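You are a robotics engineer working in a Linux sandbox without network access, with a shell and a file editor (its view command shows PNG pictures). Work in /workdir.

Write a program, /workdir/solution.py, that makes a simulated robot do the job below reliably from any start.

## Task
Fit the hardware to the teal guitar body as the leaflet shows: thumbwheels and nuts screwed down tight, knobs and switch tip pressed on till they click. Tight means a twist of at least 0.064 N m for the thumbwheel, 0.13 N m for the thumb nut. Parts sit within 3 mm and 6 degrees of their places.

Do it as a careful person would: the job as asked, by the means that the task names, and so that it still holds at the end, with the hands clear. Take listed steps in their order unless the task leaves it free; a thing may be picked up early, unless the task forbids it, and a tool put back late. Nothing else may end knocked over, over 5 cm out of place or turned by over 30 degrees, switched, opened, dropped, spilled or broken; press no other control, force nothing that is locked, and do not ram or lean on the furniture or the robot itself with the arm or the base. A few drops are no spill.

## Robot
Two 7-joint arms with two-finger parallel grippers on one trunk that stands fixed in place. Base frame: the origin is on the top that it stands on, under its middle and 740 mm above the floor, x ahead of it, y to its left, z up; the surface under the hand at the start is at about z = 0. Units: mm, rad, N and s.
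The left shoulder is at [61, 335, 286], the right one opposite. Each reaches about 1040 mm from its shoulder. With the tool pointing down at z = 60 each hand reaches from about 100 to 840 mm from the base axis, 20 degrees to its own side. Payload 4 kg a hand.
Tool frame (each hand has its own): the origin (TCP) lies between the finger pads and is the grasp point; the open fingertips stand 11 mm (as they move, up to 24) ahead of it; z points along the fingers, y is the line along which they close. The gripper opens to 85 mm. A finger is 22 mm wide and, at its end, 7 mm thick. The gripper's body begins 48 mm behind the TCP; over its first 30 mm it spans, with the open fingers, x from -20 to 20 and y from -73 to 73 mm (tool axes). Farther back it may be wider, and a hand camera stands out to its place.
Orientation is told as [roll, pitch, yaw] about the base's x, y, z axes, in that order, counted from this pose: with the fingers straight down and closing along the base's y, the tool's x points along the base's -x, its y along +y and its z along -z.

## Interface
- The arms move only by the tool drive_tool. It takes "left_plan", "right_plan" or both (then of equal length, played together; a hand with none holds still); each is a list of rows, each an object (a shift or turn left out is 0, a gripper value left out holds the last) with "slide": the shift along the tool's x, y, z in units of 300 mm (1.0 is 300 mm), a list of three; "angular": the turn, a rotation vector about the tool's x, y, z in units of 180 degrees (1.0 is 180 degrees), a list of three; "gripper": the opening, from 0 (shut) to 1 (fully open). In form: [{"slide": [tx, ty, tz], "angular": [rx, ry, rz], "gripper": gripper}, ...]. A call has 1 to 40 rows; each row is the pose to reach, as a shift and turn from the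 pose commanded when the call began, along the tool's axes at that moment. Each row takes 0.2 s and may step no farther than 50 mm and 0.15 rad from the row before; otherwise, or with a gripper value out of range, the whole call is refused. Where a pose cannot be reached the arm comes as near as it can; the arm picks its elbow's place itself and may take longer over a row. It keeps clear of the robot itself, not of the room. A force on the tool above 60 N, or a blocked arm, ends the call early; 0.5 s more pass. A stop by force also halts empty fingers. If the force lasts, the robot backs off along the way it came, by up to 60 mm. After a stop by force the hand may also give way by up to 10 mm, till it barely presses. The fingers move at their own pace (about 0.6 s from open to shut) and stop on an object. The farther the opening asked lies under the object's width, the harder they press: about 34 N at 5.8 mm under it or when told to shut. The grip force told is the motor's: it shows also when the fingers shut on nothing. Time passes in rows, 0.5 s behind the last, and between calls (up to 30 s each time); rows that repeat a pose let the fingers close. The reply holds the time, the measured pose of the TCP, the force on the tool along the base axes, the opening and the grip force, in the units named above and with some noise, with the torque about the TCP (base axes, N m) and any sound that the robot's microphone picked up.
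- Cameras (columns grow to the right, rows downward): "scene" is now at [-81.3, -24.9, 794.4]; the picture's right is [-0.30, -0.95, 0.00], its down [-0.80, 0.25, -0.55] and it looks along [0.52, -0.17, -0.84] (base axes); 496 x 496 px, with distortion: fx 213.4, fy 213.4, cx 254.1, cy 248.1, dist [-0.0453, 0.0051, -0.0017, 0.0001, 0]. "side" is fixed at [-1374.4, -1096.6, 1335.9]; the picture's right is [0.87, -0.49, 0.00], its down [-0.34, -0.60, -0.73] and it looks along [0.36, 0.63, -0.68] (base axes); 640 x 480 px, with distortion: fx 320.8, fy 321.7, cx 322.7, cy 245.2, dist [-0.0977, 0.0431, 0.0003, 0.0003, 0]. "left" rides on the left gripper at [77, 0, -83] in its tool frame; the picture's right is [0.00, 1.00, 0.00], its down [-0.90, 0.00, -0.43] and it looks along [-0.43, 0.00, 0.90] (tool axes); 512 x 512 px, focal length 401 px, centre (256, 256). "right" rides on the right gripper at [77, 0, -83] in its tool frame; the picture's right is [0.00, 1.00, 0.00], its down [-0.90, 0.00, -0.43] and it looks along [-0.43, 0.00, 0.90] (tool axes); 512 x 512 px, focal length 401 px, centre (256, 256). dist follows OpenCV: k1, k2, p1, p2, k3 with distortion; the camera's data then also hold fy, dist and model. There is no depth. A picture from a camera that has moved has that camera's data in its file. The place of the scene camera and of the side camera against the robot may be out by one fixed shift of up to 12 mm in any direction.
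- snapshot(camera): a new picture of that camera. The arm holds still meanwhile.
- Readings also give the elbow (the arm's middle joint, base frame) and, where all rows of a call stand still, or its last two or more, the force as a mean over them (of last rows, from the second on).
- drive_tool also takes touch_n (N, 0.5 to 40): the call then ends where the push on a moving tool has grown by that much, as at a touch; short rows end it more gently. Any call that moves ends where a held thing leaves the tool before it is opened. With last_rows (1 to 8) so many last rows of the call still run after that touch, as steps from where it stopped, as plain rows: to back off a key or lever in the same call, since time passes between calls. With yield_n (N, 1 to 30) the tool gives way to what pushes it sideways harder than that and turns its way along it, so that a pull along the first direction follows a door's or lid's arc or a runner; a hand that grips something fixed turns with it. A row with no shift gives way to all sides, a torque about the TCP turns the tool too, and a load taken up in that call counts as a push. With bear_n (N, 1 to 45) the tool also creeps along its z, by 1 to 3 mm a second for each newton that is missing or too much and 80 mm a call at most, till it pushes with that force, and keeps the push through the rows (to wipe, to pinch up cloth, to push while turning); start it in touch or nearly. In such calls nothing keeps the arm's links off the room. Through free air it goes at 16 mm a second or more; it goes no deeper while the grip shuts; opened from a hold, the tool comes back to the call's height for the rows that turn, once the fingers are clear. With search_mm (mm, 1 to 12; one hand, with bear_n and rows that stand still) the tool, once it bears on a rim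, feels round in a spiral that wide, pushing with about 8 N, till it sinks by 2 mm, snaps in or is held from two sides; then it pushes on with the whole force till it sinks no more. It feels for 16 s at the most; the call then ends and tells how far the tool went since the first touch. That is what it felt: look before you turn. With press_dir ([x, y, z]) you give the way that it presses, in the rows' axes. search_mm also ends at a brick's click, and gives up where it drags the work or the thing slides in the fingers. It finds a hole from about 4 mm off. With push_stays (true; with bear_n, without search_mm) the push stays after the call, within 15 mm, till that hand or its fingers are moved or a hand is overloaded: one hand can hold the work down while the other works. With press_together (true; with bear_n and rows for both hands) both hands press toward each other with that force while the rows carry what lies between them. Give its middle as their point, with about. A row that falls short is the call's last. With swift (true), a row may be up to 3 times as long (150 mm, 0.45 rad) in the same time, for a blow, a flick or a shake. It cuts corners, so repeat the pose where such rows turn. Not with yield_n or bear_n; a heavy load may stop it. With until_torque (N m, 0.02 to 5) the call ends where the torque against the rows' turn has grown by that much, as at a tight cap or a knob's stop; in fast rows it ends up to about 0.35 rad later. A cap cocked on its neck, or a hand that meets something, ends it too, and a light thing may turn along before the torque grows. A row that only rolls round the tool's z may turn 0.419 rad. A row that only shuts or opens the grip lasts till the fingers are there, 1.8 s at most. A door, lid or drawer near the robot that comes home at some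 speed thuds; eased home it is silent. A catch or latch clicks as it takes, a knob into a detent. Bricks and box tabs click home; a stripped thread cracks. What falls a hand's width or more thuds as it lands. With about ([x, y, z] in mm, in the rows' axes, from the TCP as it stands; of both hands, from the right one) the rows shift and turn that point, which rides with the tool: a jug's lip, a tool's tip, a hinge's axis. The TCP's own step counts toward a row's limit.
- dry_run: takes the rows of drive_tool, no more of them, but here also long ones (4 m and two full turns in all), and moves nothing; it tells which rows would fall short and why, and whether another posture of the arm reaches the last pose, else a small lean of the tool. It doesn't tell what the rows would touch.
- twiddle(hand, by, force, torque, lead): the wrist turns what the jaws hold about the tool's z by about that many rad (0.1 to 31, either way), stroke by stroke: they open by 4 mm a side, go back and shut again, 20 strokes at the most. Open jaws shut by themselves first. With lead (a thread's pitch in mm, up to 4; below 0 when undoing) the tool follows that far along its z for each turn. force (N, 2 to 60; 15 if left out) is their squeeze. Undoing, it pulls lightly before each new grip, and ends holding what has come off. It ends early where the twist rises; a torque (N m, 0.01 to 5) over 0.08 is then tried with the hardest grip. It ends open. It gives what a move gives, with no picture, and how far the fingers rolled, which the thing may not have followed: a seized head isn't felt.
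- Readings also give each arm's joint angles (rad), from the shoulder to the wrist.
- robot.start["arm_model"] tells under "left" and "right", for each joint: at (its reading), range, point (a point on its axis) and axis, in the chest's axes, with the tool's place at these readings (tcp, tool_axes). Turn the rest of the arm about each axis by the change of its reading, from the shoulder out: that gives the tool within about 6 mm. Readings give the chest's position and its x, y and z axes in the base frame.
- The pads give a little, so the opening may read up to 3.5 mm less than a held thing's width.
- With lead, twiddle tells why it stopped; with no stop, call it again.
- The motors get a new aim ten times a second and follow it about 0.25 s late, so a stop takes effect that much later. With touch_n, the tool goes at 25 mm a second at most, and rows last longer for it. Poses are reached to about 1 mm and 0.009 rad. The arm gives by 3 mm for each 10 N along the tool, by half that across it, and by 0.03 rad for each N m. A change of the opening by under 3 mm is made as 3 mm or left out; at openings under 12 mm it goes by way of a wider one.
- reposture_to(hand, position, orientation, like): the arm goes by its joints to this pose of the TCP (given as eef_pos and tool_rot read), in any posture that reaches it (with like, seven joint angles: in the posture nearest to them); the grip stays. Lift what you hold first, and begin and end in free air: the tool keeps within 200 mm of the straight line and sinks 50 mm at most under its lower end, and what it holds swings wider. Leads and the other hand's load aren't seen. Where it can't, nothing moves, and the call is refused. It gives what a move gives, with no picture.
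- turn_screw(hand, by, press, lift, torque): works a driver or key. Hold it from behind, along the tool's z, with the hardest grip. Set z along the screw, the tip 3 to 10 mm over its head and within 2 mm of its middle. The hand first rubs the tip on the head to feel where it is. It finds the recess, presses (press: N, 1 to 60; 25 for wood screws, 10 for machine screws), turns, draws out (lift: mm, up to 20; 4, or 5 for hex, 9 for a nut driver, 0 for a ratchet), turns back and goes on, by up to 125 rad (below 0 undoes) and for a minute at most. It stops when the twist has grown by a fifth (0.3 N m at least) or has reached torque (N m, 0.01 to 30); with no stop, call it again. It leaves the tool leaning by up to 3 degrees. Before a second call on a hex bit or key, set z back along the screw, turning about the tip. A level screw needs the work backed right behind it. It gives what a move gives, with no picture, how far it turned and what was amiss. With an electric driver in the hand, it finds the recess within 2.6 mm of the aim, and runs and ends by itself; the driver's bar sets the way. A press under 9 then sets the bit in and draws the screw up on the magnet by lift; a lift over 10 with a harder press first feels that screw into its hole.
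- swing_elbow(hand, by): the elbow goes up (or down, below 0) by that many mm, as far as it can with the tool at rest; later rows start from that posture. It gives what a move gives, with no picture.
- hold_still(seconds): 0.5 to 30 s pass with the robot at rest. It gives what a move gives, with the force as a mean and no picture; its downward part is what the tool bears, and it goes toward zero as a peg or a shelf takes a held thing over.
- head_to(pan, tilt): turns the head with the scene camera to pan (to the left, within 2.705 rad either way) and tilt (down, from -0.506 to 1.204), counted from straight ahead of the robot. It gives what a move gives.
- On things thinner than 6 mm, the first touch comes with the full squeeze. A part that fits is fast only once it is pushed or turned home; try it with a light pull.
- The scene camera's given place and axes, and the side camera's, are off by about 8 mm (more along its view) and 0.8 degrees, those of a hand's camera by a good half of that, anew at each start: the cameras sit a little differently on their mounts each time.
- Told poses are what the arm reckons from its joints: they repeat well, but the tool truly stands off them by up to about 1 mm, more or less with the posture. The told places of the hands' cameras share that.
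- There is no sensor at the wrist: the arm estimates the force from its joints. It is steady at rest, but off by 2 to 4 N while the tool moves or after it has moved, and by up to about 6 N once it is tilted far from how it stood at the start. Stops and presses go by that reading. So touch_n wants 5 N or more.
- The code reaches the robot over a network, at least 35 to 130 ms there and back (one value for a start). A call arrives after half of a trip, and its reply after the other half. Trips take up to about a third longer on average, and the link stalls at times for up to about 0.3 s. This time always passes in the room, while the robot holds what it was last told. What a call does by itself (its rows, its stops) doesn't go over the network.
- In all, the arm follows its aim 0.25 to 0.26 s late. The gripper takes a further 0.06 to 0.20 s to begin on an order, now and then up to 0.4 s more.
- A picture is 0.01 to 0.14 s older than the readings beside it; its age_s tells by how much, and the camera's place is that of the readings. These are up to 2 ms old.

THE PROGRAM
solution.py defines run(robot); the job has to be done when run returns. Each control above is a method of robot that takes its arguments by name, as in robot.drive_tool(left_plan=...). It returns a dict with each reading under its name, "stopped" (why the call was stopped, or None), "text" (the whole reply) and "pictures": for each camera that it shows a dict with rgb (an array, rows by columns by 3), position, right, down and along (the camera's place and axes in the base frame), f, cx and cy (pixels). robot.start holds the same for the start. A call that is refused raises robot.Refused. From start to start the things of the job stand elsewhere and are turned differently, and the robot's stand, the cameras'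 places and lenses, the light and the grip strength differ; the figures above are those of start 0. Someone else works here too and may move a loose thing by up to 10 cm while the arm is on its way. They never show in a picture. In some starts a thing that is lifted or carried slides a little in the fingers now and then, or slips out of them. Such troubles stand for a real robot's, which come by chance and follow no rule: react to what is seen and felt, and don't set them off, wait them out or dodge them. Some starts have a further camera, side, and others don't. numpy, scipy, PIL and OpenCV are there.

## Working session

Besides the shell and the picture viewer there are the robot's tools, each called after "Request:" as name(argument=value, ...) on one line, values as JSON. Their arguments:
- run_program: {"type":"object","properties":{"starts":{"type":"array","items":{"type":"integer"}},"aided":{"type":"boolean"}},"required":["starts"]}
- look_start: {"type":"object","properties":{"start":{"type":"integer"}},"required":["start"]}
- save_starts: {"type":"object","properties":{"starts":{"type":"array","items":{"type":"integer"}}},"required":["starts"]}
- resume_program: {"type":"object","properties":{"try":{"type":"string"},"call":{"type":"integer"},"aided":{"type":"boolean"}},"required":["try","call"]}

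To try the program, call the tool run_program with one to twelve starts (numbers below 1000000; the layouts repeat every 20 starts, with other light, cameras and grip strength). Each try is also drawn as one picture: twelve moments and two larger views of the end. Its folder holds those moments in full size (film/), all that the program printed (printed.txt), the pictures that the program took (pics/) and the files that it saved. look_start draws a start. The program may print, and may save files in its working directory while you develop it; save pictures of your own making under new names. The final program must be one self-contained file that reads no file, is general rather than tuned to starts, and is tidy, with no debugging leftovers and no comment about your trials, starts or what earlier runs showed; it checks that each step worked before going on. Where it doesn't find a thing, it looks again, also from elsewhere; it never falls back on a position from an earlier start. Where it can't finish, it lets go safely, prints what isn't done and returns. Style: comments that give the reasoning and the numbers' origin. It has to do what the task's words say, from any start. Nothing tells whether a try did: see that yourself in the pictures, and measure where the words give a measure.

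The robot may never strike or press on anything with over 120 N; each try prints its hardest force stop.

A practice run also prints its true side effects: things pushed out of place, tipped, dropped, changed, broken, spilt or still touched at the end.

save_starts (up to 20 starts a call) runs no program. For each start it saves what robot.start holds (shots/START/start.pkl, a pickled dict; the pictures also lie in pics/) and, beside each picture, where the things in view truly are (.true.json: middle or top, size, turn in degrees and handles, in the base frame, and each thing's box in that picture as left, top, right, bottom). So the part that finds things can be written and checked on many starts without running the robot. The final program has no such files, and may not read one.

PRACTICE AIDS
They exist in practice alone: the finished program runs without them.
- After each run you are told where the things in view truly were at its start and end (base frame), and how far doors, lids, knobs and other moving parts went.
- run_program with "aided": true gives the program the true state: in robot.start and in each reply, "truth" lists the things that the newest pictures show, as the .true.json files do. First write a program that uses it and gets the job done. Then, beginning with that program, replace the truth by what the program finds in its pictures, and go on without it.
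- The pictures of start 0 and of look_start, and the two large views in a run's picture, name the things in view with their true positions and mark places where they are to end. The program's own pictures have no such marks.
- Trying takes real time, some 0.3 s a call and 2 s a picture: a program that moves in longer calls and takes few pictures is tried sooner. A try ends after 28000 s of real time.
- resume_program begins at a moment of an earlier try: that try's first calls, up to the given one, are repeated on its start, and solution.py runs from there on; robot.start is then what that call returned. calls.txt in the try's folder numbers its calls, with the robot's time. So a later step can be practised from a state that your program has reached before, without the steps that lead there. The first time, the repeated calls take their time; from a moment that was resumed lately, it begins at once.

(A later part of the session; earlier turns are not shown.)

```bash
cd /workdir; cat src/d_room.py src/e_edges.py src/f_body.py
```

```text
# ---------------------------------------------------------------- obstacles

AMPLE = 12.0    # a gap beyond which more room is no gain


class Rod:
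    def __init__(self, start, end, radius):
        self.start, self.span, self.radius = np.array(start, float), np.subtract(end, start), radius

    def gaps(self, centres, radii):
        offset = centres - self.start
        share = np.clip(offset @ self.span / (self.span @ self.span), 0, 1)
        return np.linalg.norm(offset - share[..., None] * self.span, axis=-1) - self.radius - radii


class Prism:
    """A polygon, widened by a margin, that stands on the table and reaches up to top."""

    def __init__(self, polygon, top, margin=0.0):
        self.polygon, self.top, self.margin = np.asarray(polygon, float)[:, :2], top, margin
        self.middle = self.polygon.mean(0)
        self.radius = np.linalg.norm(self.polygon - self.middle, axis=1).max()

    def gaps(self, centres, radii):
        above = np.maximum(centres[..., 2] - self.top, 0)
        level = np.sqrt((centres[..., 0] - self.middle[0]) ** 2 + (centres[..., 1] - self.middle[1]) ** 2) - self.radius
        # Only near balls are worth the exact distance.
        near = np.maximum(level, above) < radii + 30
        if near.any():
            offset = centres[near][:, None, :2] - self.polygon
            edges = np.roll(self.polygon, -1, 0) - self.polygon
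            share = np.clip((offset * edges).sum(-1) / (edges * edges).sum(-1), 0, 1)
            crossed = (offset[..., 1] < 0) != (offset[..., 1] < edges[:, 1])
            crossed &= (offset[..., 0] * edges[:, 1] < offset[..., 1] * edges[:, 0]) == (edges[:, 1] > 0)
            outside = crossed.sum(1) % 2 == 0
            level[near] = np.linalg.norm(offset - share[..., None] * edges, axis=-1).min(1) * outside
        gaps = np.sqrt(np.maximum(level - self.margin, 0) ** 2 + above ** 2) - radii
        # Heights are known well, so whatever passes over the top is as good as clear.
        return np.where(above > radii, np.maximum(gaps, AMPLE), gaps)


def hull(points):
    return cv2.convexHull(np.asarray(points, np.float32)[:, :2].copy())[:, 0].astype(float)


def circle(diameter, x=0.0, y=0.0, corners=24):
    """The polygon whose sides touch the circle."""
    angles, radius = np.arange(corners) * 2 * math.pi / corners, diameter / 2 / math.cos(math.pi / corners)
    return np.stack([x + radius * np.cos(angles), y + radius * np.sin(angles)], 1)


def box(length, width, x=0.0, y=0.0):
    return np.array([(-1, -1), (1, -1), (1, 1), (-1, 1)]) * [length / 2, width / 2] + [x, y]


# The robot's fixed parts, measured in its own pictures: the mast's foot, bracket, pole and head,
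# and each arm's column with the socket box behind it.
ROBOT_FEET = [Prism(circle(104), 50), Prism(box(150, 66, -18), 118)]
ROBOT_FEET += [Prism(polygon, top) for x, y, _ in SHOULDERS.values()
               for polygon, top in ((circle(96, x, y), 335), (box(50, 70, x - 40, y), 130))]
COLUMNS = [Rod(shoulder * [1, 1, 0], shoulder, 48) for shoulder in SHOULDERS.values()]
MAST = [Rod((0, 0, 100), (-170, 0, 700), 25), Rod((-170, 0, 700), (-90, 0, 800), 80)]


# ---------------------------------------------------------------- fitting shapes to edges

class Edges:
    """Points on a thing's edges, each with the edge's direction and the normals of its two faces.

    A smooth edge, as between the facets of a cylinder, shows only where it is the silhouette."""

    def __init__(self, points, tangents, faces, smooth):
        self.points, self.tangents, self.faces, self.smooth = points, tangents, faces, smooth

    def __add__(self, other):
        return Edges(*map(np.concatenate, zip(vars(self).values(), vars(other).values())))

    def __getitem__(self, chosen):
        return Edges(*(values[chosen] for values in vars(self).values()))

    def moved(self, pose):
        return Edges(pose.apply(self.points), self.tangents @ pose.R.T, self.faces @ pose.R.T, self.smooth)

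    def seen_from(self, eye):
        facing = (unit(eye - self.points)[:, None] * self.faces).sum(-1)
        return np.where(self.smooth, facing.prod(1) < 0, facing.max(1) > 0.2)


def join(edges):
    return functools.reduce(Edges.__add__, edges)


def edge(start, end, faces, smooth=False):
    count = math.ceil(np.linalg.norm(end - start) / 3)
    points = start + np.outer((np.arange(count) + 0.5) / count, end - start)
    return Edges(points, np.tile(unit(end - start), (count, 1)), np.tile(faces, (count, 1, 1)), np.full(count, smooth))


def lifted(polygon, z):
    return np.column_stack([polygon, np.full(len(polygon), float(z))])


def rim(polygon, z, face=UP, walled=False):
    """The edge round a counter-clockwise polygon on a level face; walled if the face ends there."""
    corners = lifted(polygon, z)
    return join(edge(a, b, [face, np.cross(unit(b - a), UP) if walled else face])
                for a, b in zip(corners, np.roll(corners, -1, 0)))


def solid(polygon, low, high, rounding=0.0):
    """The edges of an upright prism. A rounded top edge shows halfway round its bend, 0.3 radii in and down."""
    corners = lifted(polygon, low)
    walls = np.cross(unit(np.roll(corners, -1, 0) - corners), UP)
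    uprights = [edge(corner, corner + (high - low - rounding) * UP, faces, len(polygon) > 8)
                for corner, faces in zip(corners, zip(walls, np.roll(walls, 1, 0)))]
    top = polygon * (1 - 0.6 * rounding / np.ptp(polygon, axis=0))
    return join([rim(top, high - 0.3 * rounding, UP, True), rim(polygon, low, -UP, True), *uprights])


def contrast(steps):
    return np.linalg.norm(steps, axis=-1)


def trace(view, edges, reach, strength=contrast):
    """Look across each edge, up to reach pixels, for the strongest step in colour.

    Returns which points are in view, the pixels found, the direction searched and the strengths."""
    pixels = view.project(edges.points)
    along = unit(view.project(edges.points + 0.1 * edges.tangents) - pixels)
    across = along[:, ::-1] * [-1, 1]
    shown = view.shows(pixels) & edges.seen_from(view.camera.p)
    pixels, along, across = pixels[shown], along[shown], across[shown]
    offsets = np.arange(-reach - 1, reach + 1.1, 0.25)
    lines = pixels[:, None] + offsets[:, None] * across[:, None]
    profile = view.colours(np.array([lines + k * along[:, None] for k in (-1, 0, 1)])).mean(0)
    steps, offsets = strength(profile[:, 8:] - profile[:, :-8]), offsets[4:-4]
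    # Of two edges the nearer is preferred, and a slope at the window's end is no edge.
    peaks = (steps[:, 1:-1] >= steps[:, :-2]) & (steps[:, 1:-1] > steps[:, 2:])
    merit = peaks * steps[:, 1:-1] / (1 + 2 * (offsets[1:-1] / reach) ** 2)
    row, k = np.arange(len(steps)), merit.argmax(1) + 1
    before, best, after = steps[row, k - 1], steps[row, k], steps[row, k + 1]
    fine = np.clip(0.125 * (before - after) / np.minimum(before - 2 * best + after, -1e-6), -0.2, 0.2)
    return shown, pixels + (offsets[k] + fine)[:, None] * across, across, np.maximum(best, 0) * peaks.any(1)


def fit_edges(scene, spread, reaches, strength=contrast):
    """Find the values x for which scene(x), a list of (view, edges), lies on the pictures' edges.

    spread is how far each value may be expected from 0. Returns x and, for each view, the number
    of points in view and how many of them lie on an edge."""
    spread = np.maximum(spread, 1e-6)
    x = np.zeros(len(spread))
    for reach in reaches:
        traced = [trace(view, edges, reach, strength) for view, edges in scene(x)]

        def misses(values):
            return np.concatenate([((view.project(edges.points[shown]) - pixels) * across).sum(1)
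                                   for (view, edges), (shown, pixels, across, _) in zip(scene(values), traced)])

        miss = misses(x)
        slopes = np.stack([misses(x + step) - miss for step in np.diag(spread) * 1e-3], 1) * 1e3
        clear = clearness(np.concatenate([t[3] for t in traced]))
        # Cauchy weights; the fit is linear enough to keep one set of slopes while they settle.
        step = np.zeros(len(x))
        for scale in (reach, reach / 2, reach / 4, reach / 4, reach / 4):
            weighted = slopes.T * clear / (scale ** 2 + (miss + slopes @ step) ** 2)
            step = -np.linalg.solve(weighted @ slopes + np.eye(len(x)), weighted @ miss + x / spread)
        x = x + step * spread
    on_edge = clear * np.exp(-(miss + slopes @ step) ** 2 / 2)
    counts = [len(t[3]) for t in traced]
    return x, np.array(counts), np.array([part.sum() for part in np.split(on_edge, np.cumsum(counts)[:-1])])


def clearness(strength):
    """0 to 1. The pictures' grain makes steps of up to about 8 of 255 levels."""
    return strength ** 4 / (strength ** 4 + 12.0 ** 4)


def nudged(pose, x, axes=np.eye(3)):
    """The pose shifted by x[:3] and turned about its origin by x[3:6], both along these axes."""
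    return Pose(pose.p + axes @ x[:3], turn(axes @ x[3:6]) @ pose.R)


def alignment(view, points, tangents):
    """How well the picture's edges run along these tangents, summed over the last axis; each counts up to 1."""
    pixels = view.project(points)
    shown = view.shows(pixels)
    if not shown.any():
        return shown.sum(-1)
    dx, dy = np.moveaxis(unit(view.project(points + 0.1 * tangents) - pixels), -1, 0)
    cosine, sine = np.moveaxis(sample(view.directions(), pixels), -1, 0)
    return ((cosine * (dx * dx - dy * dy) + sine * 2 * dx * dy) * shown).sum(-1)


def agreement(view, edges, shifts, most=1000):
    """For each shift, the alignment of the edges that face the camera, estimated from at most so many points."""
    edges = edges[edges.seen_from(view.camera.p)]
    every = 1 + len(edges.points) // most
    return every * alignment(view, edges.points[::every] + shifts[:, None], edges.tangents[::every])


def roam(views, edges, pose, spread):
    """A random search over all six freedoms that narrows down on its best tries. Returns the best pose."""
    random, edges = np.random.default_rng(0), edges[::1 + len(edges.points) // 70]
    tries = random.normal(0, spread, (3000, 6))
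    for _ in range(9):
        axes = np.swapaxes(Rotation.from_rotvec(tries[:, 3:]).as_matrix() @ pose.R, 1, 2)
        points = edges.points @ axes + pose.p + tries[:, None, :3]
        best = tries[np.argsort(-sum(alignment(view, points, edges.tangents @ axes) for view in views))[:40]]
        # New tries scatter round the best ones half as widely as these do round their mean.
        scatter = random.multivariate_normal(np.zeros(6), np.cov(best.T) / 4, 600)
        tries = np.vstack([best, random.choice(best, 600) + scatter])
    return nudged(pose, best[0])


def locate(views, edges, pose, spread, axes=np.eye(3), x=(0,), y=(0,), z=(0,), roll=(0,), pitch=(0,), yaw=(0,)):
    """Fit a rigid shape to the pictures, starting from the best of all these nudges to its pose.

    Returns the pose and, for each view, a match from 0 to 1: the share of the edges that lie where
    the pose puts them and run its way. What is out of view counts against it beyond half of the shape."""
    shifts, turns = np.array(list(itertools.product(x, y, z)), float), list(itertools.product(roll, pitch, yaw))
    start = pose
    if len(shifts) * len(turns) > 1:
        turned = [edges.moved(nudged(pose, np.r_[0.0, 0, 0, angles], axes)) for angles in turns]
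        scores = np.array([sum(agreement(view, shape, shifts @ axes.T, 150) for view in views) for shape in turned])
        i, j = np.unravel_index(scores.argmax(), scores.shape)
        start = nudged(pose, np.r_[shifts[j], turns[i]], axes)

    def scene(values):
        moved = edges.moved(nudged(start, values, axes))
        return [(view, moved) for view in views]

    values, shown, found = fit_edges(scene, spread, (4, 3, 2, 2))
    along = np.array([max(0, agreement(view, shape, np.zeros((1, 3)))[0]) for view, shape in scene(values)])
    facing = np.array([shape.seen_from(view.camera.p).sum() for view, shape in scene(values)])
    return nudged(start, values, axes), np.sqrt(found * along) / np.maximum(shown, facing / 2 + 1)


def span(reach, step=1.0):
    """Even steps through 0 that reach about so far to each side."""
    count = round(reach / step)
    return np.arange(-count, count + 1) * step


# ---------------------------------------------------------------- the guitar body

# The body's frame: the origin is the middle of the bridge pickup's cavity on the top face, x points
# to the neck. All sizes were measured in the hand cameras' pictures.
MAT_TOP, BODY_TOP = 2.0, 46.0
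OUTLINE = np.array([
    (-189, -22), (-189, 16), (-185, 46), (-175, 80), (-160, 107), (-142, 128), (-119, 142), (-86, 149), (-49, 148),
    (-17, 138), (42, 109), (65, 106), (94, 110), (145, 124), (178, 125), (197, 116), (208, 102), (211, 89), (208, 82),
    (190, 64), (182, 50), (182, 42), (194, 22), (194, -25), (186, -36), (160, -38), (148, -50), (149, -60), (174, -77),
    (182, -88), (182, -102), (172, -110), (160, -114), (109, -113), (74, -108), (46, -109), (32, -114), (6, -128),
    (-31, -146), (-57, -152), (-88, -152), (-122, -143), (-148, -126), (-162, -110), (-174, -86), (-184, -58)], float)
CAVITIES = [box(39.3, 71.2), box(39.3, 71.2, 97)]
NECK_POCKET = box(50, 53.7, 153.1)
POCKET_EDGES = rim(NECK_POCKET, 0)[rim(NECK_POCKET, 0).points[:, 0] < 175]     # it is open towards the neck
RECESS_EDGES = rim(CAVITIES[0], 0) + rim(CAVITIES[1], 0) + POCKET_EDGES
POSTS, STUDS = [(-41, -37), (-41, 37)], [(-91, -41), (-91, 41)]
POTS = [(-13, -98), (-63, -116), (-113, -106), (-148, -68)]
PINS, SWITCH = [(52, -72), (112, -75)], (152, 84)
# What stands on the body, as (polygon, foot, top). Shafts show 0.5 mm thinner than they are.
FITTINGS = [(circle(diameter, *at, corners=16), low, high) for places, diameter, low, high in (
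    (POSTS, 12, 0, 2), (POSTS, 4.5, 2, 19.5), (STUDS, 5.5, 0, 30), (POTS, 5.3, 2, 13.5),
    (PINS, 12, 0, 6), (PINS, 3.5, 6, 13.5), ([SWITCH], 11, 0, 6), ([SWITCH], 3, 6, 20)) for at in places]
FITTINGS += [(circle(11, corners=6)[::-1, ::-1] + at, 0, 2) for at in POTS]
LANDMARKS = join([RECESS_EDGES, *(solid(*fitting) for fitting in FITTINGS)])


def wood_to_teal(steps):
    return steps @ [-1.0, 1.0, 1.0]


def spot_body(view, grid, yaws):
    """Match the outline to the picture's teal. Returns the score (about 1 for the body) and the pose."""
    pixels = view.project(grid.at(BODY_TOP))
    red, green, blue = np.moveaxis(view.colours(pixels), -1, 0)
    teal = (green > 1.15 * red + 3) & (blue > 1.03 * red)
    # The varnish mirrors the lamps, so white counts neither for nor against.
    glare = np.minimum(red, blue) > (np.median(green[teal]) if teal.any() else 255)
    evidence = (np.where(teal, 1.0, np.where(glare, 0.0, -1.0)) * view.shows(pixels)).astype(np.float32)
    patch = Grid((-260, -260), (260 + grid.cell / 2,) * 2, grid.cell)
    border = np.ones((int(40 / grid.cell) | 1,) * 2)
    matches = []
    for yaw in yaws:
        outline, *recesses = [polygon @ turn_z(yaw)[:2, :2].T for polygon in [OUTLINE, NECK_POCKET] + CAVITIES]
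        inside = patch.fill(outline)
        template = (1.5 * inside - 0.5 * cv2.dilate(inside, border) - 4.0 * patch.fill(*recesses)) / inside.sum()
        scores = cv2.filter2D(evidence, -1, template.astype(np.float32), borderType=cv2.BORDER_CONSTANT)
        matches.append((scores.max(), upright([*grid.xy.reshape(-1, 2)[scores.argmax()], BODY_TOP], yaw)))
    return max(matches, key=lambda match: match[0])


def respot_body(view, body, reach):
    grid = Grid(body.p[:2] - 260 - reach, body.p[:2] + 260 + reach, 3)
    return spot_body(view, grid, body.yaw + np.radians(np.arange(-30, 31, 2)))


def calibrate(views, body):
    """Fit the camera's mount and the body's pose to the recesses' edges, seen from all round.

    Returns both, and the share of the edges that were found where the fit puts them."""
    def scene(x):
        edges = RECESS_EDGES.moved(nudged(body, x[6:]))
        return [(view.remount(x[:6]), edges) for view in views]

    # An arm that reaches the body in few ways cannot tell its height from the camera's, so that is held tightly.
    body, spread = Pose([*body.p[:2], BODY_TOP], body.R), [6, 6, 8, 0.012, 0.012, 0.012, 10, 10, 0.15, 0, 0, 0.05]
    x, shown, found = fit_edges(scene, spread, (25, 25, 20, 16, 12, 8, 6, 4, 3, 2), wood_to_teal)
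    return x[:6], nudged(body, x[6:]), found.sum() / max(shown.sum(), 1)


def mat_colour(views, body):
    """The mat is the dull, dark ground round the body."""
    around = body.apply(lifted(np.vstack([OUTLINE * 1.12, OUTLINE * 1.2]), MAT_TOP - BODY_TOP))
    colours = np.vstack([view.colours(view.project(around))[view.shows(view.project(around))] for view in views])
    dull = (colours.max(1) < 1.35 * colours.min(1)) & (colours[:, 1] < 140)
    if dull.sum() < 8:
        raise Trouble('the mat round the body is not in view')
    return np.median(colours[dull], 0)
```

```bash
cd /workdir; cat src/g_parts.py src/h_find.py
```

```text
# ---------------------------------------------------------------- the parts

# Bounds on View.tones (light, warm, lime). Steel mirrors the room, so its light varies most.
STEEL = (0.1, -0.15, -0.06), (1.6, 0.25, 0.06)
GOLD = (0.0, 0.7, 0.2), (1.6, 2.2, 0.7)
BLACK = (-1.3, -0.1, -0.05), (0.6, 0.28, 0.06)
MIXED = (-0.2, -0.15, -0.06), (1.6, 0.9, 0.25)      # steel with gold on it
WHITE = (0.7, -0.05, -0.04), (1.5, 0.2, 0.05)
CREAM = (0.6, 0.22, 0.04), (1.4, 0.55, 0.16)
ORANGE = (-0.4, 0.85, -0.15), (1.0, 2.4, 0.45)
MAT = (-0.9, -0.12, -0.04), (0.7, 0.11, 0.04)
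WOOD = (-0.4, 0.4, 0.02), (1.0, 0.72, 0.12)


def within(tones, bounds):
    """1 inside the bounds, falling to 0 outside."""
    beyond = np.maximum(0, np.maximum(bounds[0] - tones, tones - bounds[1]))
    return np.exp(-((beyond / [0.15, 0.08, 0.04]) ** 2).sum(-1))


class Posture:
    """One way for a part to lie: what shows from above, in a level frame under its middle."""

    def __init__(self, kind, polygons, height, period, offset=Pose()):
        self.kind, self.height, self.period = kind, height, period
        self.offset = offset        # the part's own frame
        self.edges = join(rim(polygon, height) for polygon in polygons)
        grid = Grid((-65, -65), (65, 65), 0.5)
        inside = grid.fill(polygons[0])
        self.face = grid.at(height)[cv2.erode(inside - grid.fill(*polygons[1:]), np.ones((5, 5))) > 0][::7]
        self.around = grid.at(0)[cv2.dilate(inside, np.ones((33, 33))) > cv2.dilate(inside, np.ones((29, 29)))][::23]


class Kind:
    """A sort of part. Its frame has the origin under its middle and, once fitted, the body's axes."""

    def __init__(self, name, paint, outline, height, period, seats, entry, low, holes=(), marks=(),
                 rest=0.0, rounding=0.0):
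        self.name, self.paint, self.outline, self.height = name, paint, outline, height
        self.period = period        # the turn after which it looks the same; 0 for a round one
        self.turns = np.array([turn_z(yaw) for yaw in np.arange(0, 6.28, period or math.pi / 12)])
        self.alike = [Pose(R=axes) for axes in self.turns]
        self.seats = [Pose(seat) for seat in seats]     # where it belongs, in the body's frame
        self.entry = entry          # how high over the body it first meets what it slides over or into
        self.low = low              # how far above its underside the fingertips end
        self.rest = rest            # how high above the table it is kept
        self.marks = np.array([mark.mean(0) for mark in marks])     # spots of another colour on its top
        self.radius = np.linalg.norm(outline, axis=1).max()
        self.half = half_x, half_y = np.ptp(outline, axis=0) / 2
        self.corners = np.vstack([lifted(outline, 0), lifted(outline, height)])
        self.blocks = [self.corners]    # its convex pieces
        self.edges = join([solid(outline, 0, height, rounding), *(rim(hole, 0, -UP) for hole in holes),
                           *(rim(polygon, height) for polygon in [*holes, *marks])])
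        self.proud = self.edges[self.edges.points[:, 2] + seats[0][2] > -0.1]     # what shows once it is fitted
        self.standing = Posture(self, [outline, *holes, *marks], height, period)
        self.lying = Posture(self, [box(height, 2 * half_y)], half_x * (2 if period else 1), math.pi,
                             Pose((-height / 2, 0, half_x), turn_y(math.pi / 2)))
        self.inverted = Posture(self, [polygon[::-1] * [1, -1] for polygon in [outline, *holes]], height, period,
                                Pose(UP * height, np.diag([1.0, -1.0, -1.0])))
        # How it may come to rest after a fall, as far as that looks different from afar.
        self.postures = ([self.standing] + [self.lying] * bool(height > 0.8 * half_x)
                         + [self.inverted] * bool(marks or period > math.pi))


def bores(diameter, *places):
    return [circle(diameter, *at, corners=12) for at in places or [(0, 0)]]


POLES = [circle(5, x, y, 8) for x in (-9, 9) for y in range(-25, 26, 10)]
SADDLES = [box(5.4, 8.6, 0, 10.4 * (k - 2.5)) for k in range(6)]
GUARD_OUTLINE = np.array([(-56, 2), (-40, -19), (30, -25), (54, -20), (43, 22), (-54, 22)], float)

WHEEL = Kind('thumbwheel', STEEL, circle(19), 8, 0, [(*at, 2) for at in POSTS], 20, 1.3, bores(5.2))
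BRIDGE = Kind('bridge', MIXED, box(14, 88), 9, math.pi, [(-41, 0, 10)], 20, 1.5,
              bores(5.8, (0, -37), (0, 37)), SADDLES)
SPACER = Kind('spacer', BLACK, circle(16), 8, 0, [(*at, 0) for at in STUDS], 30, 1.6, bores(6.6))
TAILPIECE = Kind('tailpiece', STEEL, box(18, 102), 12, math.pi, [(-91, 0, 8)], 30, 2, bores(6.8, (0, -41), (0, 41)))
NUT = Kind('thumb nut', GOLD, circle(19), 12, 0, [(*at, 20) for at in STUDS], 30, 3, bores(6.2))
BLACK_PICKUP = Kind('bridge pickup', BLACK, box(38, 70), 22, math.pi, [(0, 0, -12)], 0, 13.5, marks=POLES, rounding=3)
SILVER_PICKUP = Kind('neck pickup', STEEL, box(38, 70), 22, math.pi, [(97, 0, -12)], 0, 13.5, marks=POLES, rounding=3)
RING = Kind('pickup ring', CREAM, box(48, 92), 8, math.pi, [(0, 0, 0), (97, 0, 0)], 10, 1.6, [box(39.5, 71.7)])
RING.blocks = [np.vstack([lifted(wall, 0), lifted(wall, 8)]) for side in (-1, 1)
               for wall in (box(4.3, 92, 21.9 * side), box(48, 10.2, 0, 40.9 * side))]
RING.postures.append(RING.lying)
GUARD = Kind('pickguard', WHITE, GUARD_OUTLINE, 3, 2 * math.pi, [(82, -72, 6)], 13.5, -3.5,
             bores(5.3, (-30, 0), (30, -3)), rest=12)
# The wooden rest of the pickguard and the switch ring, under the pickguard as it is laid out: (polygon, top).
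REST = [(box(170, 24, 30), 4), (box(8, 36, -30), 12), (box(8, 36, 30), 12), (circle(20, 100), 12), (circle(8, 100), 20)]
SWITCH_RING = Kind('switch ring', BLACK, circle(33), 3, 0, [(*SWITCH, 0)], 6, -1.9, [circle(13)], rest=12)
# It can stand on its rim; seen from 20 degrees off the plumb line it then is an ellipse 0.4 times as wide as long.
SWITCH_RING.lying = Posture(SWITCH_RING, [circle(33) * [0.4, 1]], 16.5, math.pi, SWITCH_RING.lying.offset)
SWITCH_RING.postures.append(SWITCH_RING.lying)
TIP = Kind('switch tip', ORANGE, circle(12), 16, 0, [(*SWITCH, 10)], 20, 4, rounding=1)
TONE_KNOB = Kind('tone knob', BLACK, circle(25), 16, 0, [(*at, 2) for at in POTS[2:]], 13.5, 3, rounding=1)
VOLUME_KNOB = Kind('volume knob', CREAM, circle(25), 16, 0, [(*at, 2) for at in POTS[:2]], 13.5, 3, rounding=1)
TONE_KNOB.edges = TONE_KNOB.proud = TONE_KNOB.edges + rim(circle(22), 16)   # on black, its top's flat shows best
LEAFLET_ORDER = [WHEEL, BRIDGE, SPACER, TAILPIECE, NUT, BLACK_PICKUP, SILVER_PICKUP, RING, GUARD, SWITCH_RING,
                 TIP, TONE_KNOB, VOLUME_KNOB]


# The task asks for 0.064 and 0.13 N m; half as much again covers the noise of the wrist's reading.
TORQUES = {WHEEL: 0.1, NUT: 0.2}
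THREADS = {WHEEL: 5.0, NUT: 6.0}    # how far above its seat a part meets its thread
PITCH = 1.0
PRESSED_ON = (TIP, TONE_KNOB, VOLUME_KNOB)
PICKUPS = (BLACK_PICKUP, SILVER_PICKUP)
REVERSIBLE = (SPACER, TAILPIECE, RING, SWITCH_RING)     # their two faces are alike


class Part:
    def __init__(self, kind, pose):
        self.kind, self.pose = kind, pose
        self.ends_known = False     # of a lying part: whether it has been seen which end has the hole,
        self.ends_tried = False     # and whether that has been tried where it is now
        self.tries = 0              # how often it has been screwed or pressed since it was put down
        self.misses = 0             # how often a hand has failed to take it from where it is
        self.fast = False           # whether it has been screwed tight or has clicked
        self.home = None            # once it is fitted: which of its kind's seats it has taken,
        self.seat = None            # and its measured pose in the body's frame

    @property
    def middle(self):
        return self.pose.apply(UP * self.kind.height / 2)

    @property
    def lies(self):
        return bool(abs(self.pose.R[2, 2]) < 0.5)

    @property
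    def inverted(self):
        return bool(self.pose.R[2, 2] <= -0.5)

    @property
    def posture(self):
        return self.kind.lying if self.lies else self.kind.inverted if self.inverted else self.kind.standing

    @property
    def stands(self):
        return self.posture is self.kind.standing

    @property
    def on_rim(self):
        """Whether it is too thin to be stood up by hand and has to be tipped over."""
        return self.posture is SWITCH_RING.lying

    @property
    def overturned(self):
        """Whether it has to be passed from hand to hand. The rest is stood up by leaning the hand."""
        return bool(self.kind.period) and (self.inverted or self.lies and self.kind not in PICKUPS)

    @property
    def up(self):
        """The normal of the side that is on top."""
        x, _, z = self.pose.R.T
        normal = z if not self.lies else x if self.kind.period else unit(UP - z[2] * z)
        return normal if normal[2] > 0 else -normal

    @property
    def leans(self):
        """Whether one end is over 5 mm higher than the other, as when it is caught on something."""
        return bool(np.ptp(self.pose.apply(self.kind.corners) @ (UP - self.up)) > 5)

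    @property
    def frame(self):
        """The frame under it, level unless it leans. If it lies, x points from its underside to its top."""
        up, (x, _, z) = self.up if self.leans else UP, self.pose.R.T
        ahead, depth = (z, self.kind.half[0]) if self.lies else (x, self.kind.height / 2)
        across = unit(np.cross(up, ahead))
        return Pose(self.middle - depth * up, np.column_stack([np.cross(across, up), across, up]))

    @property
    def top_edges(self):
        return self.frame.apply(self.posture.edges.points)

    def swap_ends(self):
        self.pose = self.pose @ self.kind.inverted.offset

    def prism(self):
        corners = self.pose.apply(self.kind.corners)
        if self.seat is not None:
            return Prism(hull(corners), self.pose.p[2] - self.seat.p[2] + self.home.p[2] + self.kind.height, 0.7)
        return Prism(hull(corners), corners[:, 2].max() + 2, 2)

    def measure(self, views, edges, reach, rises, floor):
        """Fit its edges to the pictures, up to reach to the side and by these rises from its pose.

        Returns the match. If that is poor the part may lie on something or lean, and that is tried too."""
        frame, radius = self.frame, self.kind.radius
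        own, turns = frame.inverse() @ self.pose, bool(self.kind.period or self.lies)
        edges, yaws = edges.moved(own), span(2 * turns) * 1.2 / radius
        # A ring may lie with one end on the mat's edge, and shows clearly enough to tell.
        level, leaning = [1, 1, 1, 0.02 * (self.kind is RING), 0, 0.05 * turns], [1, 1, 1, 0.04, 0.04, 0.05 * turns]
        usual = leaning if self.leans else level
        pose, match = locate(views, edges, frame, usual, frame.R, span(reach), span(reach), rises, yaw=yaws)
        # A step of tilt moves the rim by 1.6 mm; a part caught on one edge leans by up to 0.4 rad.
        pitch, roll = (span(min(8 / half, 0.4), 1.6 / half) for half in self.kind.half)
        wider = [(usual, dict(x=span(9, 1.5), y=span(9, 1.5), z=np.arange(-12, 28, 1.5), yaw=2 * yaws)),
                 (leaning, dict(x=span(3, 1.5), y=span(3, 1.5), z=span(7.5, 1.5), roll=roll, pitch=pitch))]
        for spread, ranges in wider:
            # The large, pale ring shows so well that even a wrong fit comes to 0.8.
            if match.mean() < (0.85 if self.kind is RING else 0.72):
                other, other_match = locate(views, edges, pose, spread, frame.R, **ranges)
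                if other_match.mean() > match.mean() + 0.07:
                    log('      wider', pose.local(other.p), Rotation.from_matrix(other.R @ pose.R.T).as_rotvec(degrees=True), match, other_match)  # DEV
                    pose, match = other, other_match
        if pose.p[2] < floor - 2:
            # Nothing sinks into what it rests on: one of two edges that run close together was taken for the other.
            pose, match = locate(views, edges, upright([*pose.p[:2], floor], pose.yaw), [1, 1, 0, 0, 0, 0.05 * turns],
                                 frame.R, span(4, 0.5), span(4, 0.5))
        self.pose = pose @ own
        return match

    def tumbled(self, views):
        """The pose with any tilt about its middle that fits these pictures best, and its match."""
        under, shifts, tilts = Pose(-UP * self.kind.height / 2), span(4.5, 1.5), span(1.5, 0.17)
        pose, match = locate(views, self.kind.edges.moved(under), Pose(self.middle), [1, 1, 1, 0.05, 0.05, 0],
                             x=shifts, y=shifts, z=shifts, roll=tilts, pitch=tilts)
        return pose @ under, match.mean()

    def showing(self, views, share=0.6):
        """Those of the pictures that have more than this share of its top in view."""
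        return [view for view in views if view.shows(view.project(self.top_edges)).mean() > share]

    def tilted(self, views):
        """A like part at the height and tilt near its own that fits these pictures best."""
        top = Pose(UP * self.posture.height)
        pose = roam(views, self.posture.edges.moved(top.inverse()), self.frame @ top, [6, 6, 9, 0.22, 0.22, 0.1])
        return Part(self.kind, pose @ top.inverse() @ self.posture.offset)

    def shows_hole(self, view, z):
        """Whether its end at height z is darker in the middle. Light falls off towards the table, so the
        middle is compared with its two level sides."""
        across = unit(np.cross(self.pose.R[:, 2], UP)) if self.lies else self.pose.R[:, 0]
        along = np.cross(self.pose.R[:, 2], across)
        points = self.pose.apply(UP * z) + span(4, 0.5)[:, None, None] * across + span(1)[:, None] * along
        light = view.colours(view.project(points)).mean((1, 2))
        log('      hole', z, light.round())  # DEV
        return light[4:-4].min() < 0.8 * (light[:2].mean() + light[-2:].mean()) / 2


# ---------------------------------------------------------------- the table and what stands on it

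BENCH_HALF = 640.0      # parts are laid out up to 520 mm along from the body, and may be moved by 100 mm


def ground_kinds(view, points):
    """For each point, whether the picture shows mat, wood or the teal body there."""
    pixels = view.project(points)
    tones = view.tones(sample(cv2.blur(view.rgb, (3, 3)), pixels))
    return np.array([within(tones, MAT) > 0.6, within(tones, WOOD) > 0.6, tones[..., 1] < -0.15]) & view.shows(pixels)


def shaped(mask, operation, size):
    """A morphological operation with a disc that is size cells wide."""
    disc = cv2.getStructuringElement(cv2.MORPH_ELLIPSE, (size, size))
    return cv2.morphologyEx(mask.astype(np.uint8), operation, disc) > 0


class Room:
    """The room above the table. Whatever a camera has looked through onto bare ground is free;
    the rest is taken as filled, up to a little over the leaflet's 265 mm."""
    CELL, LEVELS = 6, 47

    def __init__(self, views, body, prisms, earlier=None):
        self.grid = grid = earlier.grid if earlier else Grid((-120, body.p[1] - 800), (900, body.p[1] + 800), self.CELL)
        ground = grid.at(MAT_TOP / 2)
        mat, wood, _ = np.sum([ground_kinds(view, ground) for view in views], 0)
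        shown = np.sum([view.shows(view.project(ground)) for view in views], 0)
        outline = body.apply(lifted(OUTLINE, 0))
        guitar = shaped(grid.fill(outline), cv2.MORPH_DILATE, 7)
        # Dark grey is mat only if it joins the ground round the body: shade looks just the same.
        pieces, _ = ndimage.label(shaped((2 * mat > shown) | guitar, cv2.MORPH_OPEN, 7))
        on_mat = (pieces == grid.lookup(pieces.astype(np.float32), body.p[None])[0]) & (2 * mat > shown)
        self.mat = cv2.boxPoints(cv2.minAreaRect(grid.xy[on_mat].astype(np.float32)))
        self.on_mat = grid.fill(self.mat)
        table = hull(np.vstack([grid.xy[shaped(wood > 0, cv2.MORPH_OPEN, 5)], self.mat]))
        self.wall = table[:, 0].max()
        self.margin = self.CELL / 2
        clear, blocked = sum(self.carve(view, outline, prisms) for view in views)
        levels = np.arange(self.LEVELS, dtype=np.int16)[:, None, None] * self.CELL
        heights = np.where(clear > 0, levels, self.LEVELS * self.CELL).min(0)
        # Other kits stand beyond the mat's ends. Their glass valves let the ground show, but not their caps.
        along, ends = body.local(ground)[..., 0], body.local(lifted(self.mat, 0))[:, 0]
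        beyond = (along < ends.min()) | (along > ends.max())
        caps = (clear == 0) & (blocked > 1) & (np.roll(clear, -2, 0) > 0) & (levels < 120) & beyond
        # More pictures let more rays through the glass, so caps that have once been seen are kept.
        self.caps = np.maximum((caps * (levels + self.CELL)).max(0), earlier.caps if earlier else 0)
        heights = np.maximum(heights, self.caps)
        # The body, the parts and the robot's own feet, which stand before x = 130, have exact shapes instead.
        tall = (heights > 30) & ((grid.fill(table) > 0) | (abs(along) > BENCH_HALF))
        tall &= (ground[..., 0] > 130) & (grid.fill(outline) == 0)
        tall = shaped(tall, cv2.MORPH_OPEN, 3)
        # Their wooden holder passes for table too, so they get a low, wide foot.
        foot = tall | shaped(tall, cv2.MORPH_DILATE, 5) & beyond
        self.heights = np.where(tall, heights, 30 * foot)
        # The distance to the nearest filled cell, up to 16 cells: first within each level, then across them.
        space = np.dstack([np.minimum(ndimage.distance_transform_edt(self.heights <= z), 16).astype(np.float32)
                           for z in np.arange(self.LEVELS + 17) * self.CELL])
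        self.space = np.sqrt(ndimage.grey_erosion(space ** 2, structure=-span(16)[None, None] ** 2)) * self.CELL
        level = (self.on_mat == 1) & (mat > 0), (self.on_mat == 0) & (wood > 0) & (ground[..., 0] > 130)
        self.flat = sum(ndimage.distance_transform_edt(ndimage.binary_fill_holes(area) & ~foot & (self.on_mat == 1 - k))
                        for k, area in enumerate(level)) * self.CELL

    def bare(self, view, grid):
        mat, wood, _ = ground_kinds(view, grid.at(MAT_TOP / 2))
        return wood | mat & (grid.fill(self.mat) > 0)

    def carve(self, view, outline, prisms):
        """For each level and cell, whether this camera looks past it at the ground, and whether at something else."""
        grid, eye = self.grid, view.camera.p
        fine = Grid(grid.low, grid.xy[-1, -1], 3)

        def cast(xy, z):
            return eye[:2] + (xy[..., :2] - eye[:2]) * eye[2] / max(eye[2] - z, 1)

        parts = fine.fill(*(hull(np.vstack([prism.polygon, cast(prism.polygon, prism.top)])) for prism in prisms))
        guitar = shaped(fine.fill(outline, cast(outline, BODY_TOP)), cv2.MORPH_DILATE, 5)
        shown = view.shows(view.project(fine.at(0)))
        strange = shown & ~(self.bare(view, fine) | guitar & ground_kinds(view, fine.at(0))[2])
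        # Glass and print have gaps that pass for ground: specks go, then gaps are closed and a margin is added.
        strange = shaped(strange & ~shaped(parts, cv2.MORPH_DILATE, 5), cv2.MORPH_OPEN, 3)
        strange = shaped(shaped(strange, cv2.MORPH_CLOSE, 13), cv2.MORPH_DILATE, 3)
        verdict = (shaped(shown, cv2.MORPH_ERODE, 5) * (1 + strange)).astype(np.uint8)
        verdicts = np.array([sample(verdict, fine.pixels(cast(grid.xy, z)), cv2.INTER_NEAREST, cv2.BORDER_CONSTANT)
                             * (z < eye[2] - 40) for z in range(0, self.LEVELS * self.CELL, self.CELL)])
        return np.array([verdicts == 1, verdicts == 2], np.uint8)

    def floor(self, point):
        return MAT_TOP * float(self.grid.lookup(self.on_mat, np.array([point]))[0])

    def gaps(self, centres, radii):
        cells = (centres - [*self.grid.low, 0]) / self.CELL
        space = ndimage.map_coordinates(self.space, np.moveaxis(cells, -1, 0), order=1, mode='nearest')
        return np.minimum(space - self.margin, self.wall - centres[..., 0]) - radii


# ---------------------------------------------------------------- finding parts

def propose(field, grid, posture):
    """Where the edges in a field of directions run like the posture's, as (score, place, yaw)."""
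    shrink = 2 if posture.kind.radius > 20 else 1
    field = cv2.resize(field, None, fx=1 / shrink, fy=1 / shrink, interpolation=cv2.INTER_AREA)
    (rows, columns, _), half = field.shape, math.ceil(60 / shrink)
    # The field's rows run along x, so an edge at the angle a to x has the doubled angle pi - 2a there.
    agreement = [np.pad(cv2.transform(field, 100 * np.array([[-math.cos(a), math.sin(a)]])).astype(np.int16), half)
                 for a in np.arange(16) * math.pi / 8]
    yaws = np.arange(0, posture.period or 0.01, math.pi / (20 * shrink))
    sums = np.zeros((len(yaws), rows, columns), np.int16)
    for total, yaw in zip(sums, yaws):
        edges = posture.edges.moved(upright((0, 0, 0), yaw))
        bins = np.round(np.arctan2(edges.tangents[:, 1], edges.tangents[:, 0]) * 16 / math.pi).astype(int) % 16
        for direction, (i, j) in zip(bins, np.round(edges.points[:, :2] / shrink).astype(int) + half):
            total += agreement[direction][i:i + rows, j:j + columns]
    best = sums.max(0) / (100 * len(posture.edges.points))
    peaks = np.argwhere((best >= cv2.dilate(best, np.ones((9, 9)))) & (best > (0.3 if posture.period else 0.45)))
    return [(best[i, j], grid.low + shrink * np.array([i, j]) + (shrink - 1) / 2, yaws[sums[:, i, j].argmax()])
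            for i, j in peaks]


def shows_marks(view, kind, frame):
    """Whether the face that is up has the kind's poles or saddles: steel on the black pickup, else gold."""
    marks, face = (view.tones(np.median(view.colours(view.project(frame.apply(points))), 0))
                   for points in (lifted(kind.marks, kind.height), kind.standing.face))
    lighter, warmer, _ = marks - face
    return lighter > 0.15 if kind is BLACK_PICKUP else warmer > 0.2


def paint_fits(view, posture, frame):
    """0 to 1: whether the picture has the part's colours there."""
    kind, pixels = posture.kind, view.project(frame.apply(posture.face))
    shown = view.shows(pixels)
    colours = view.colours(pixels[shown] if shown.any() else pixels)
    tones = view.tones(np.median(colours, 0))
    fit = within(tones, (BLACK[0], STEEL[1]) if kind in PICKUPS else kind.paint)
    # Under a lamp's glare gold turns as white as steel; such a picture tells little.
    if np.median(colours[:, 1]) > 235 and kind.paint in (STEEL, GOLD):
        fit = max(fit, 0.8)
    if kind is TIP:
        # Where there is hardly any blue, only red over green tells orange (0.31 to 0.66) from gold (up to 0.32).
        fit *= np.clip((tones[1] / 2 - tones[2] - 0.25) / 0.1, 0, 1)
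    if posture is SWITCH_RING.lying:
        # Its upright faces mirror the ground: of the same hue, and darker by 0.35 to 1.
        darker, hue, _ = view.tones(np.median(view.colours(view.project(frame.apply(posture.around))), 0)) - tones
        fit = np.clip(darker / 0.2 - 0.75, 0, 1) * (abs(hue) < 0.32)
    if kind in PICKUPS and posture is kind.standing:
        # Black shines like steel, so the poles tell the two apart.
        fit *= shows_marks(view, BLACK_PICKUP, frame) == (kind is BLACK_PICKUP)
    if len(kind.marks) and posture is kind.inverted:
        fit *= not shows_marks(view, kind, frame)
    return float(fit)


def sightings(view, postures, room, anywhere):
    """What may be parts in these postures, each given with its floor's height, as (score, posture, frame)."""
    grid, fields = view.footprint(), {}
    grounds = room.bare(view, grid).astype(np.uint8), ground_kinds(view, grid.at(BODY_TOP))[2].astype(np.uint8)
    for posture, foot in postures:
        bare = grounds[int(foot > BODY_TOP / 2)]
        z = 4 * round((foot + posture.height) / 4)
        if z not in fields:
            pixels = view.project(grid.at(z))
            # Wood grain stays under 2.5 levels a mm.
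            fields[z] = directions(view.colours(pixels), 0.8, 2.5) * view.shows(pixels)[..., None]
        for _, place, yaw in sorted(propose(fields[z], grid, posture), key=lambda p: -p[0])[:25]:
            frame = upright([*place, foot], yaw)
            # Parts lie on bare ground, unlike their pictures on the leaflet and the knobs of other things.
            free = min(1.0, max(grid.lookup(bare, frame.apply(posture.around)).mean() / 0.5, 0.8 * anywhere))
            if free * paint_fits(view, posture, frame) > 0.4:
                frame, match = locate([view], posture.kind.edges.moved(posture.offset), frame,
                                      [1, 1, 0, 0, 0, 0.05 * bool(posture.period)])
                yield match[0] * free * paint_fits(view, posture, frame), posture, frame


def search(views, postures, room, anywhere):
    """Join the sightings of several pictures to parts, as (score, part), the best first."""
    groups = []
    for number, view in enumerate(views):
        for score, posture, frame in sorted(sightings(view, postures, room, anywhere), key=lambda s: -s[0]):
            group = next((g for g in groups if g[0] is posture and np.linalg.norm(g[1].p - frame.p) < 8), None)
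            if group is None:
                groups.append([posture, frame, {number: score}])
            else:
                if score > max(group[2].values()):
                    group[1] = frame
                group[2].setdefault(number, score)
    found = []
    for posture, frame, scores in groups:
        # A part may be hidden in the other pictures, but a second sighting makes it surer.
        best, second = sorted([*scores.values(), 0], reverse=True)[:2]
        found.append((0.75 * best + 0.25 * max(second, best / 2), Part(posture.kind, frame @ posture.offset)))
    return sorted(found, key=lambda item: -item[0])
```

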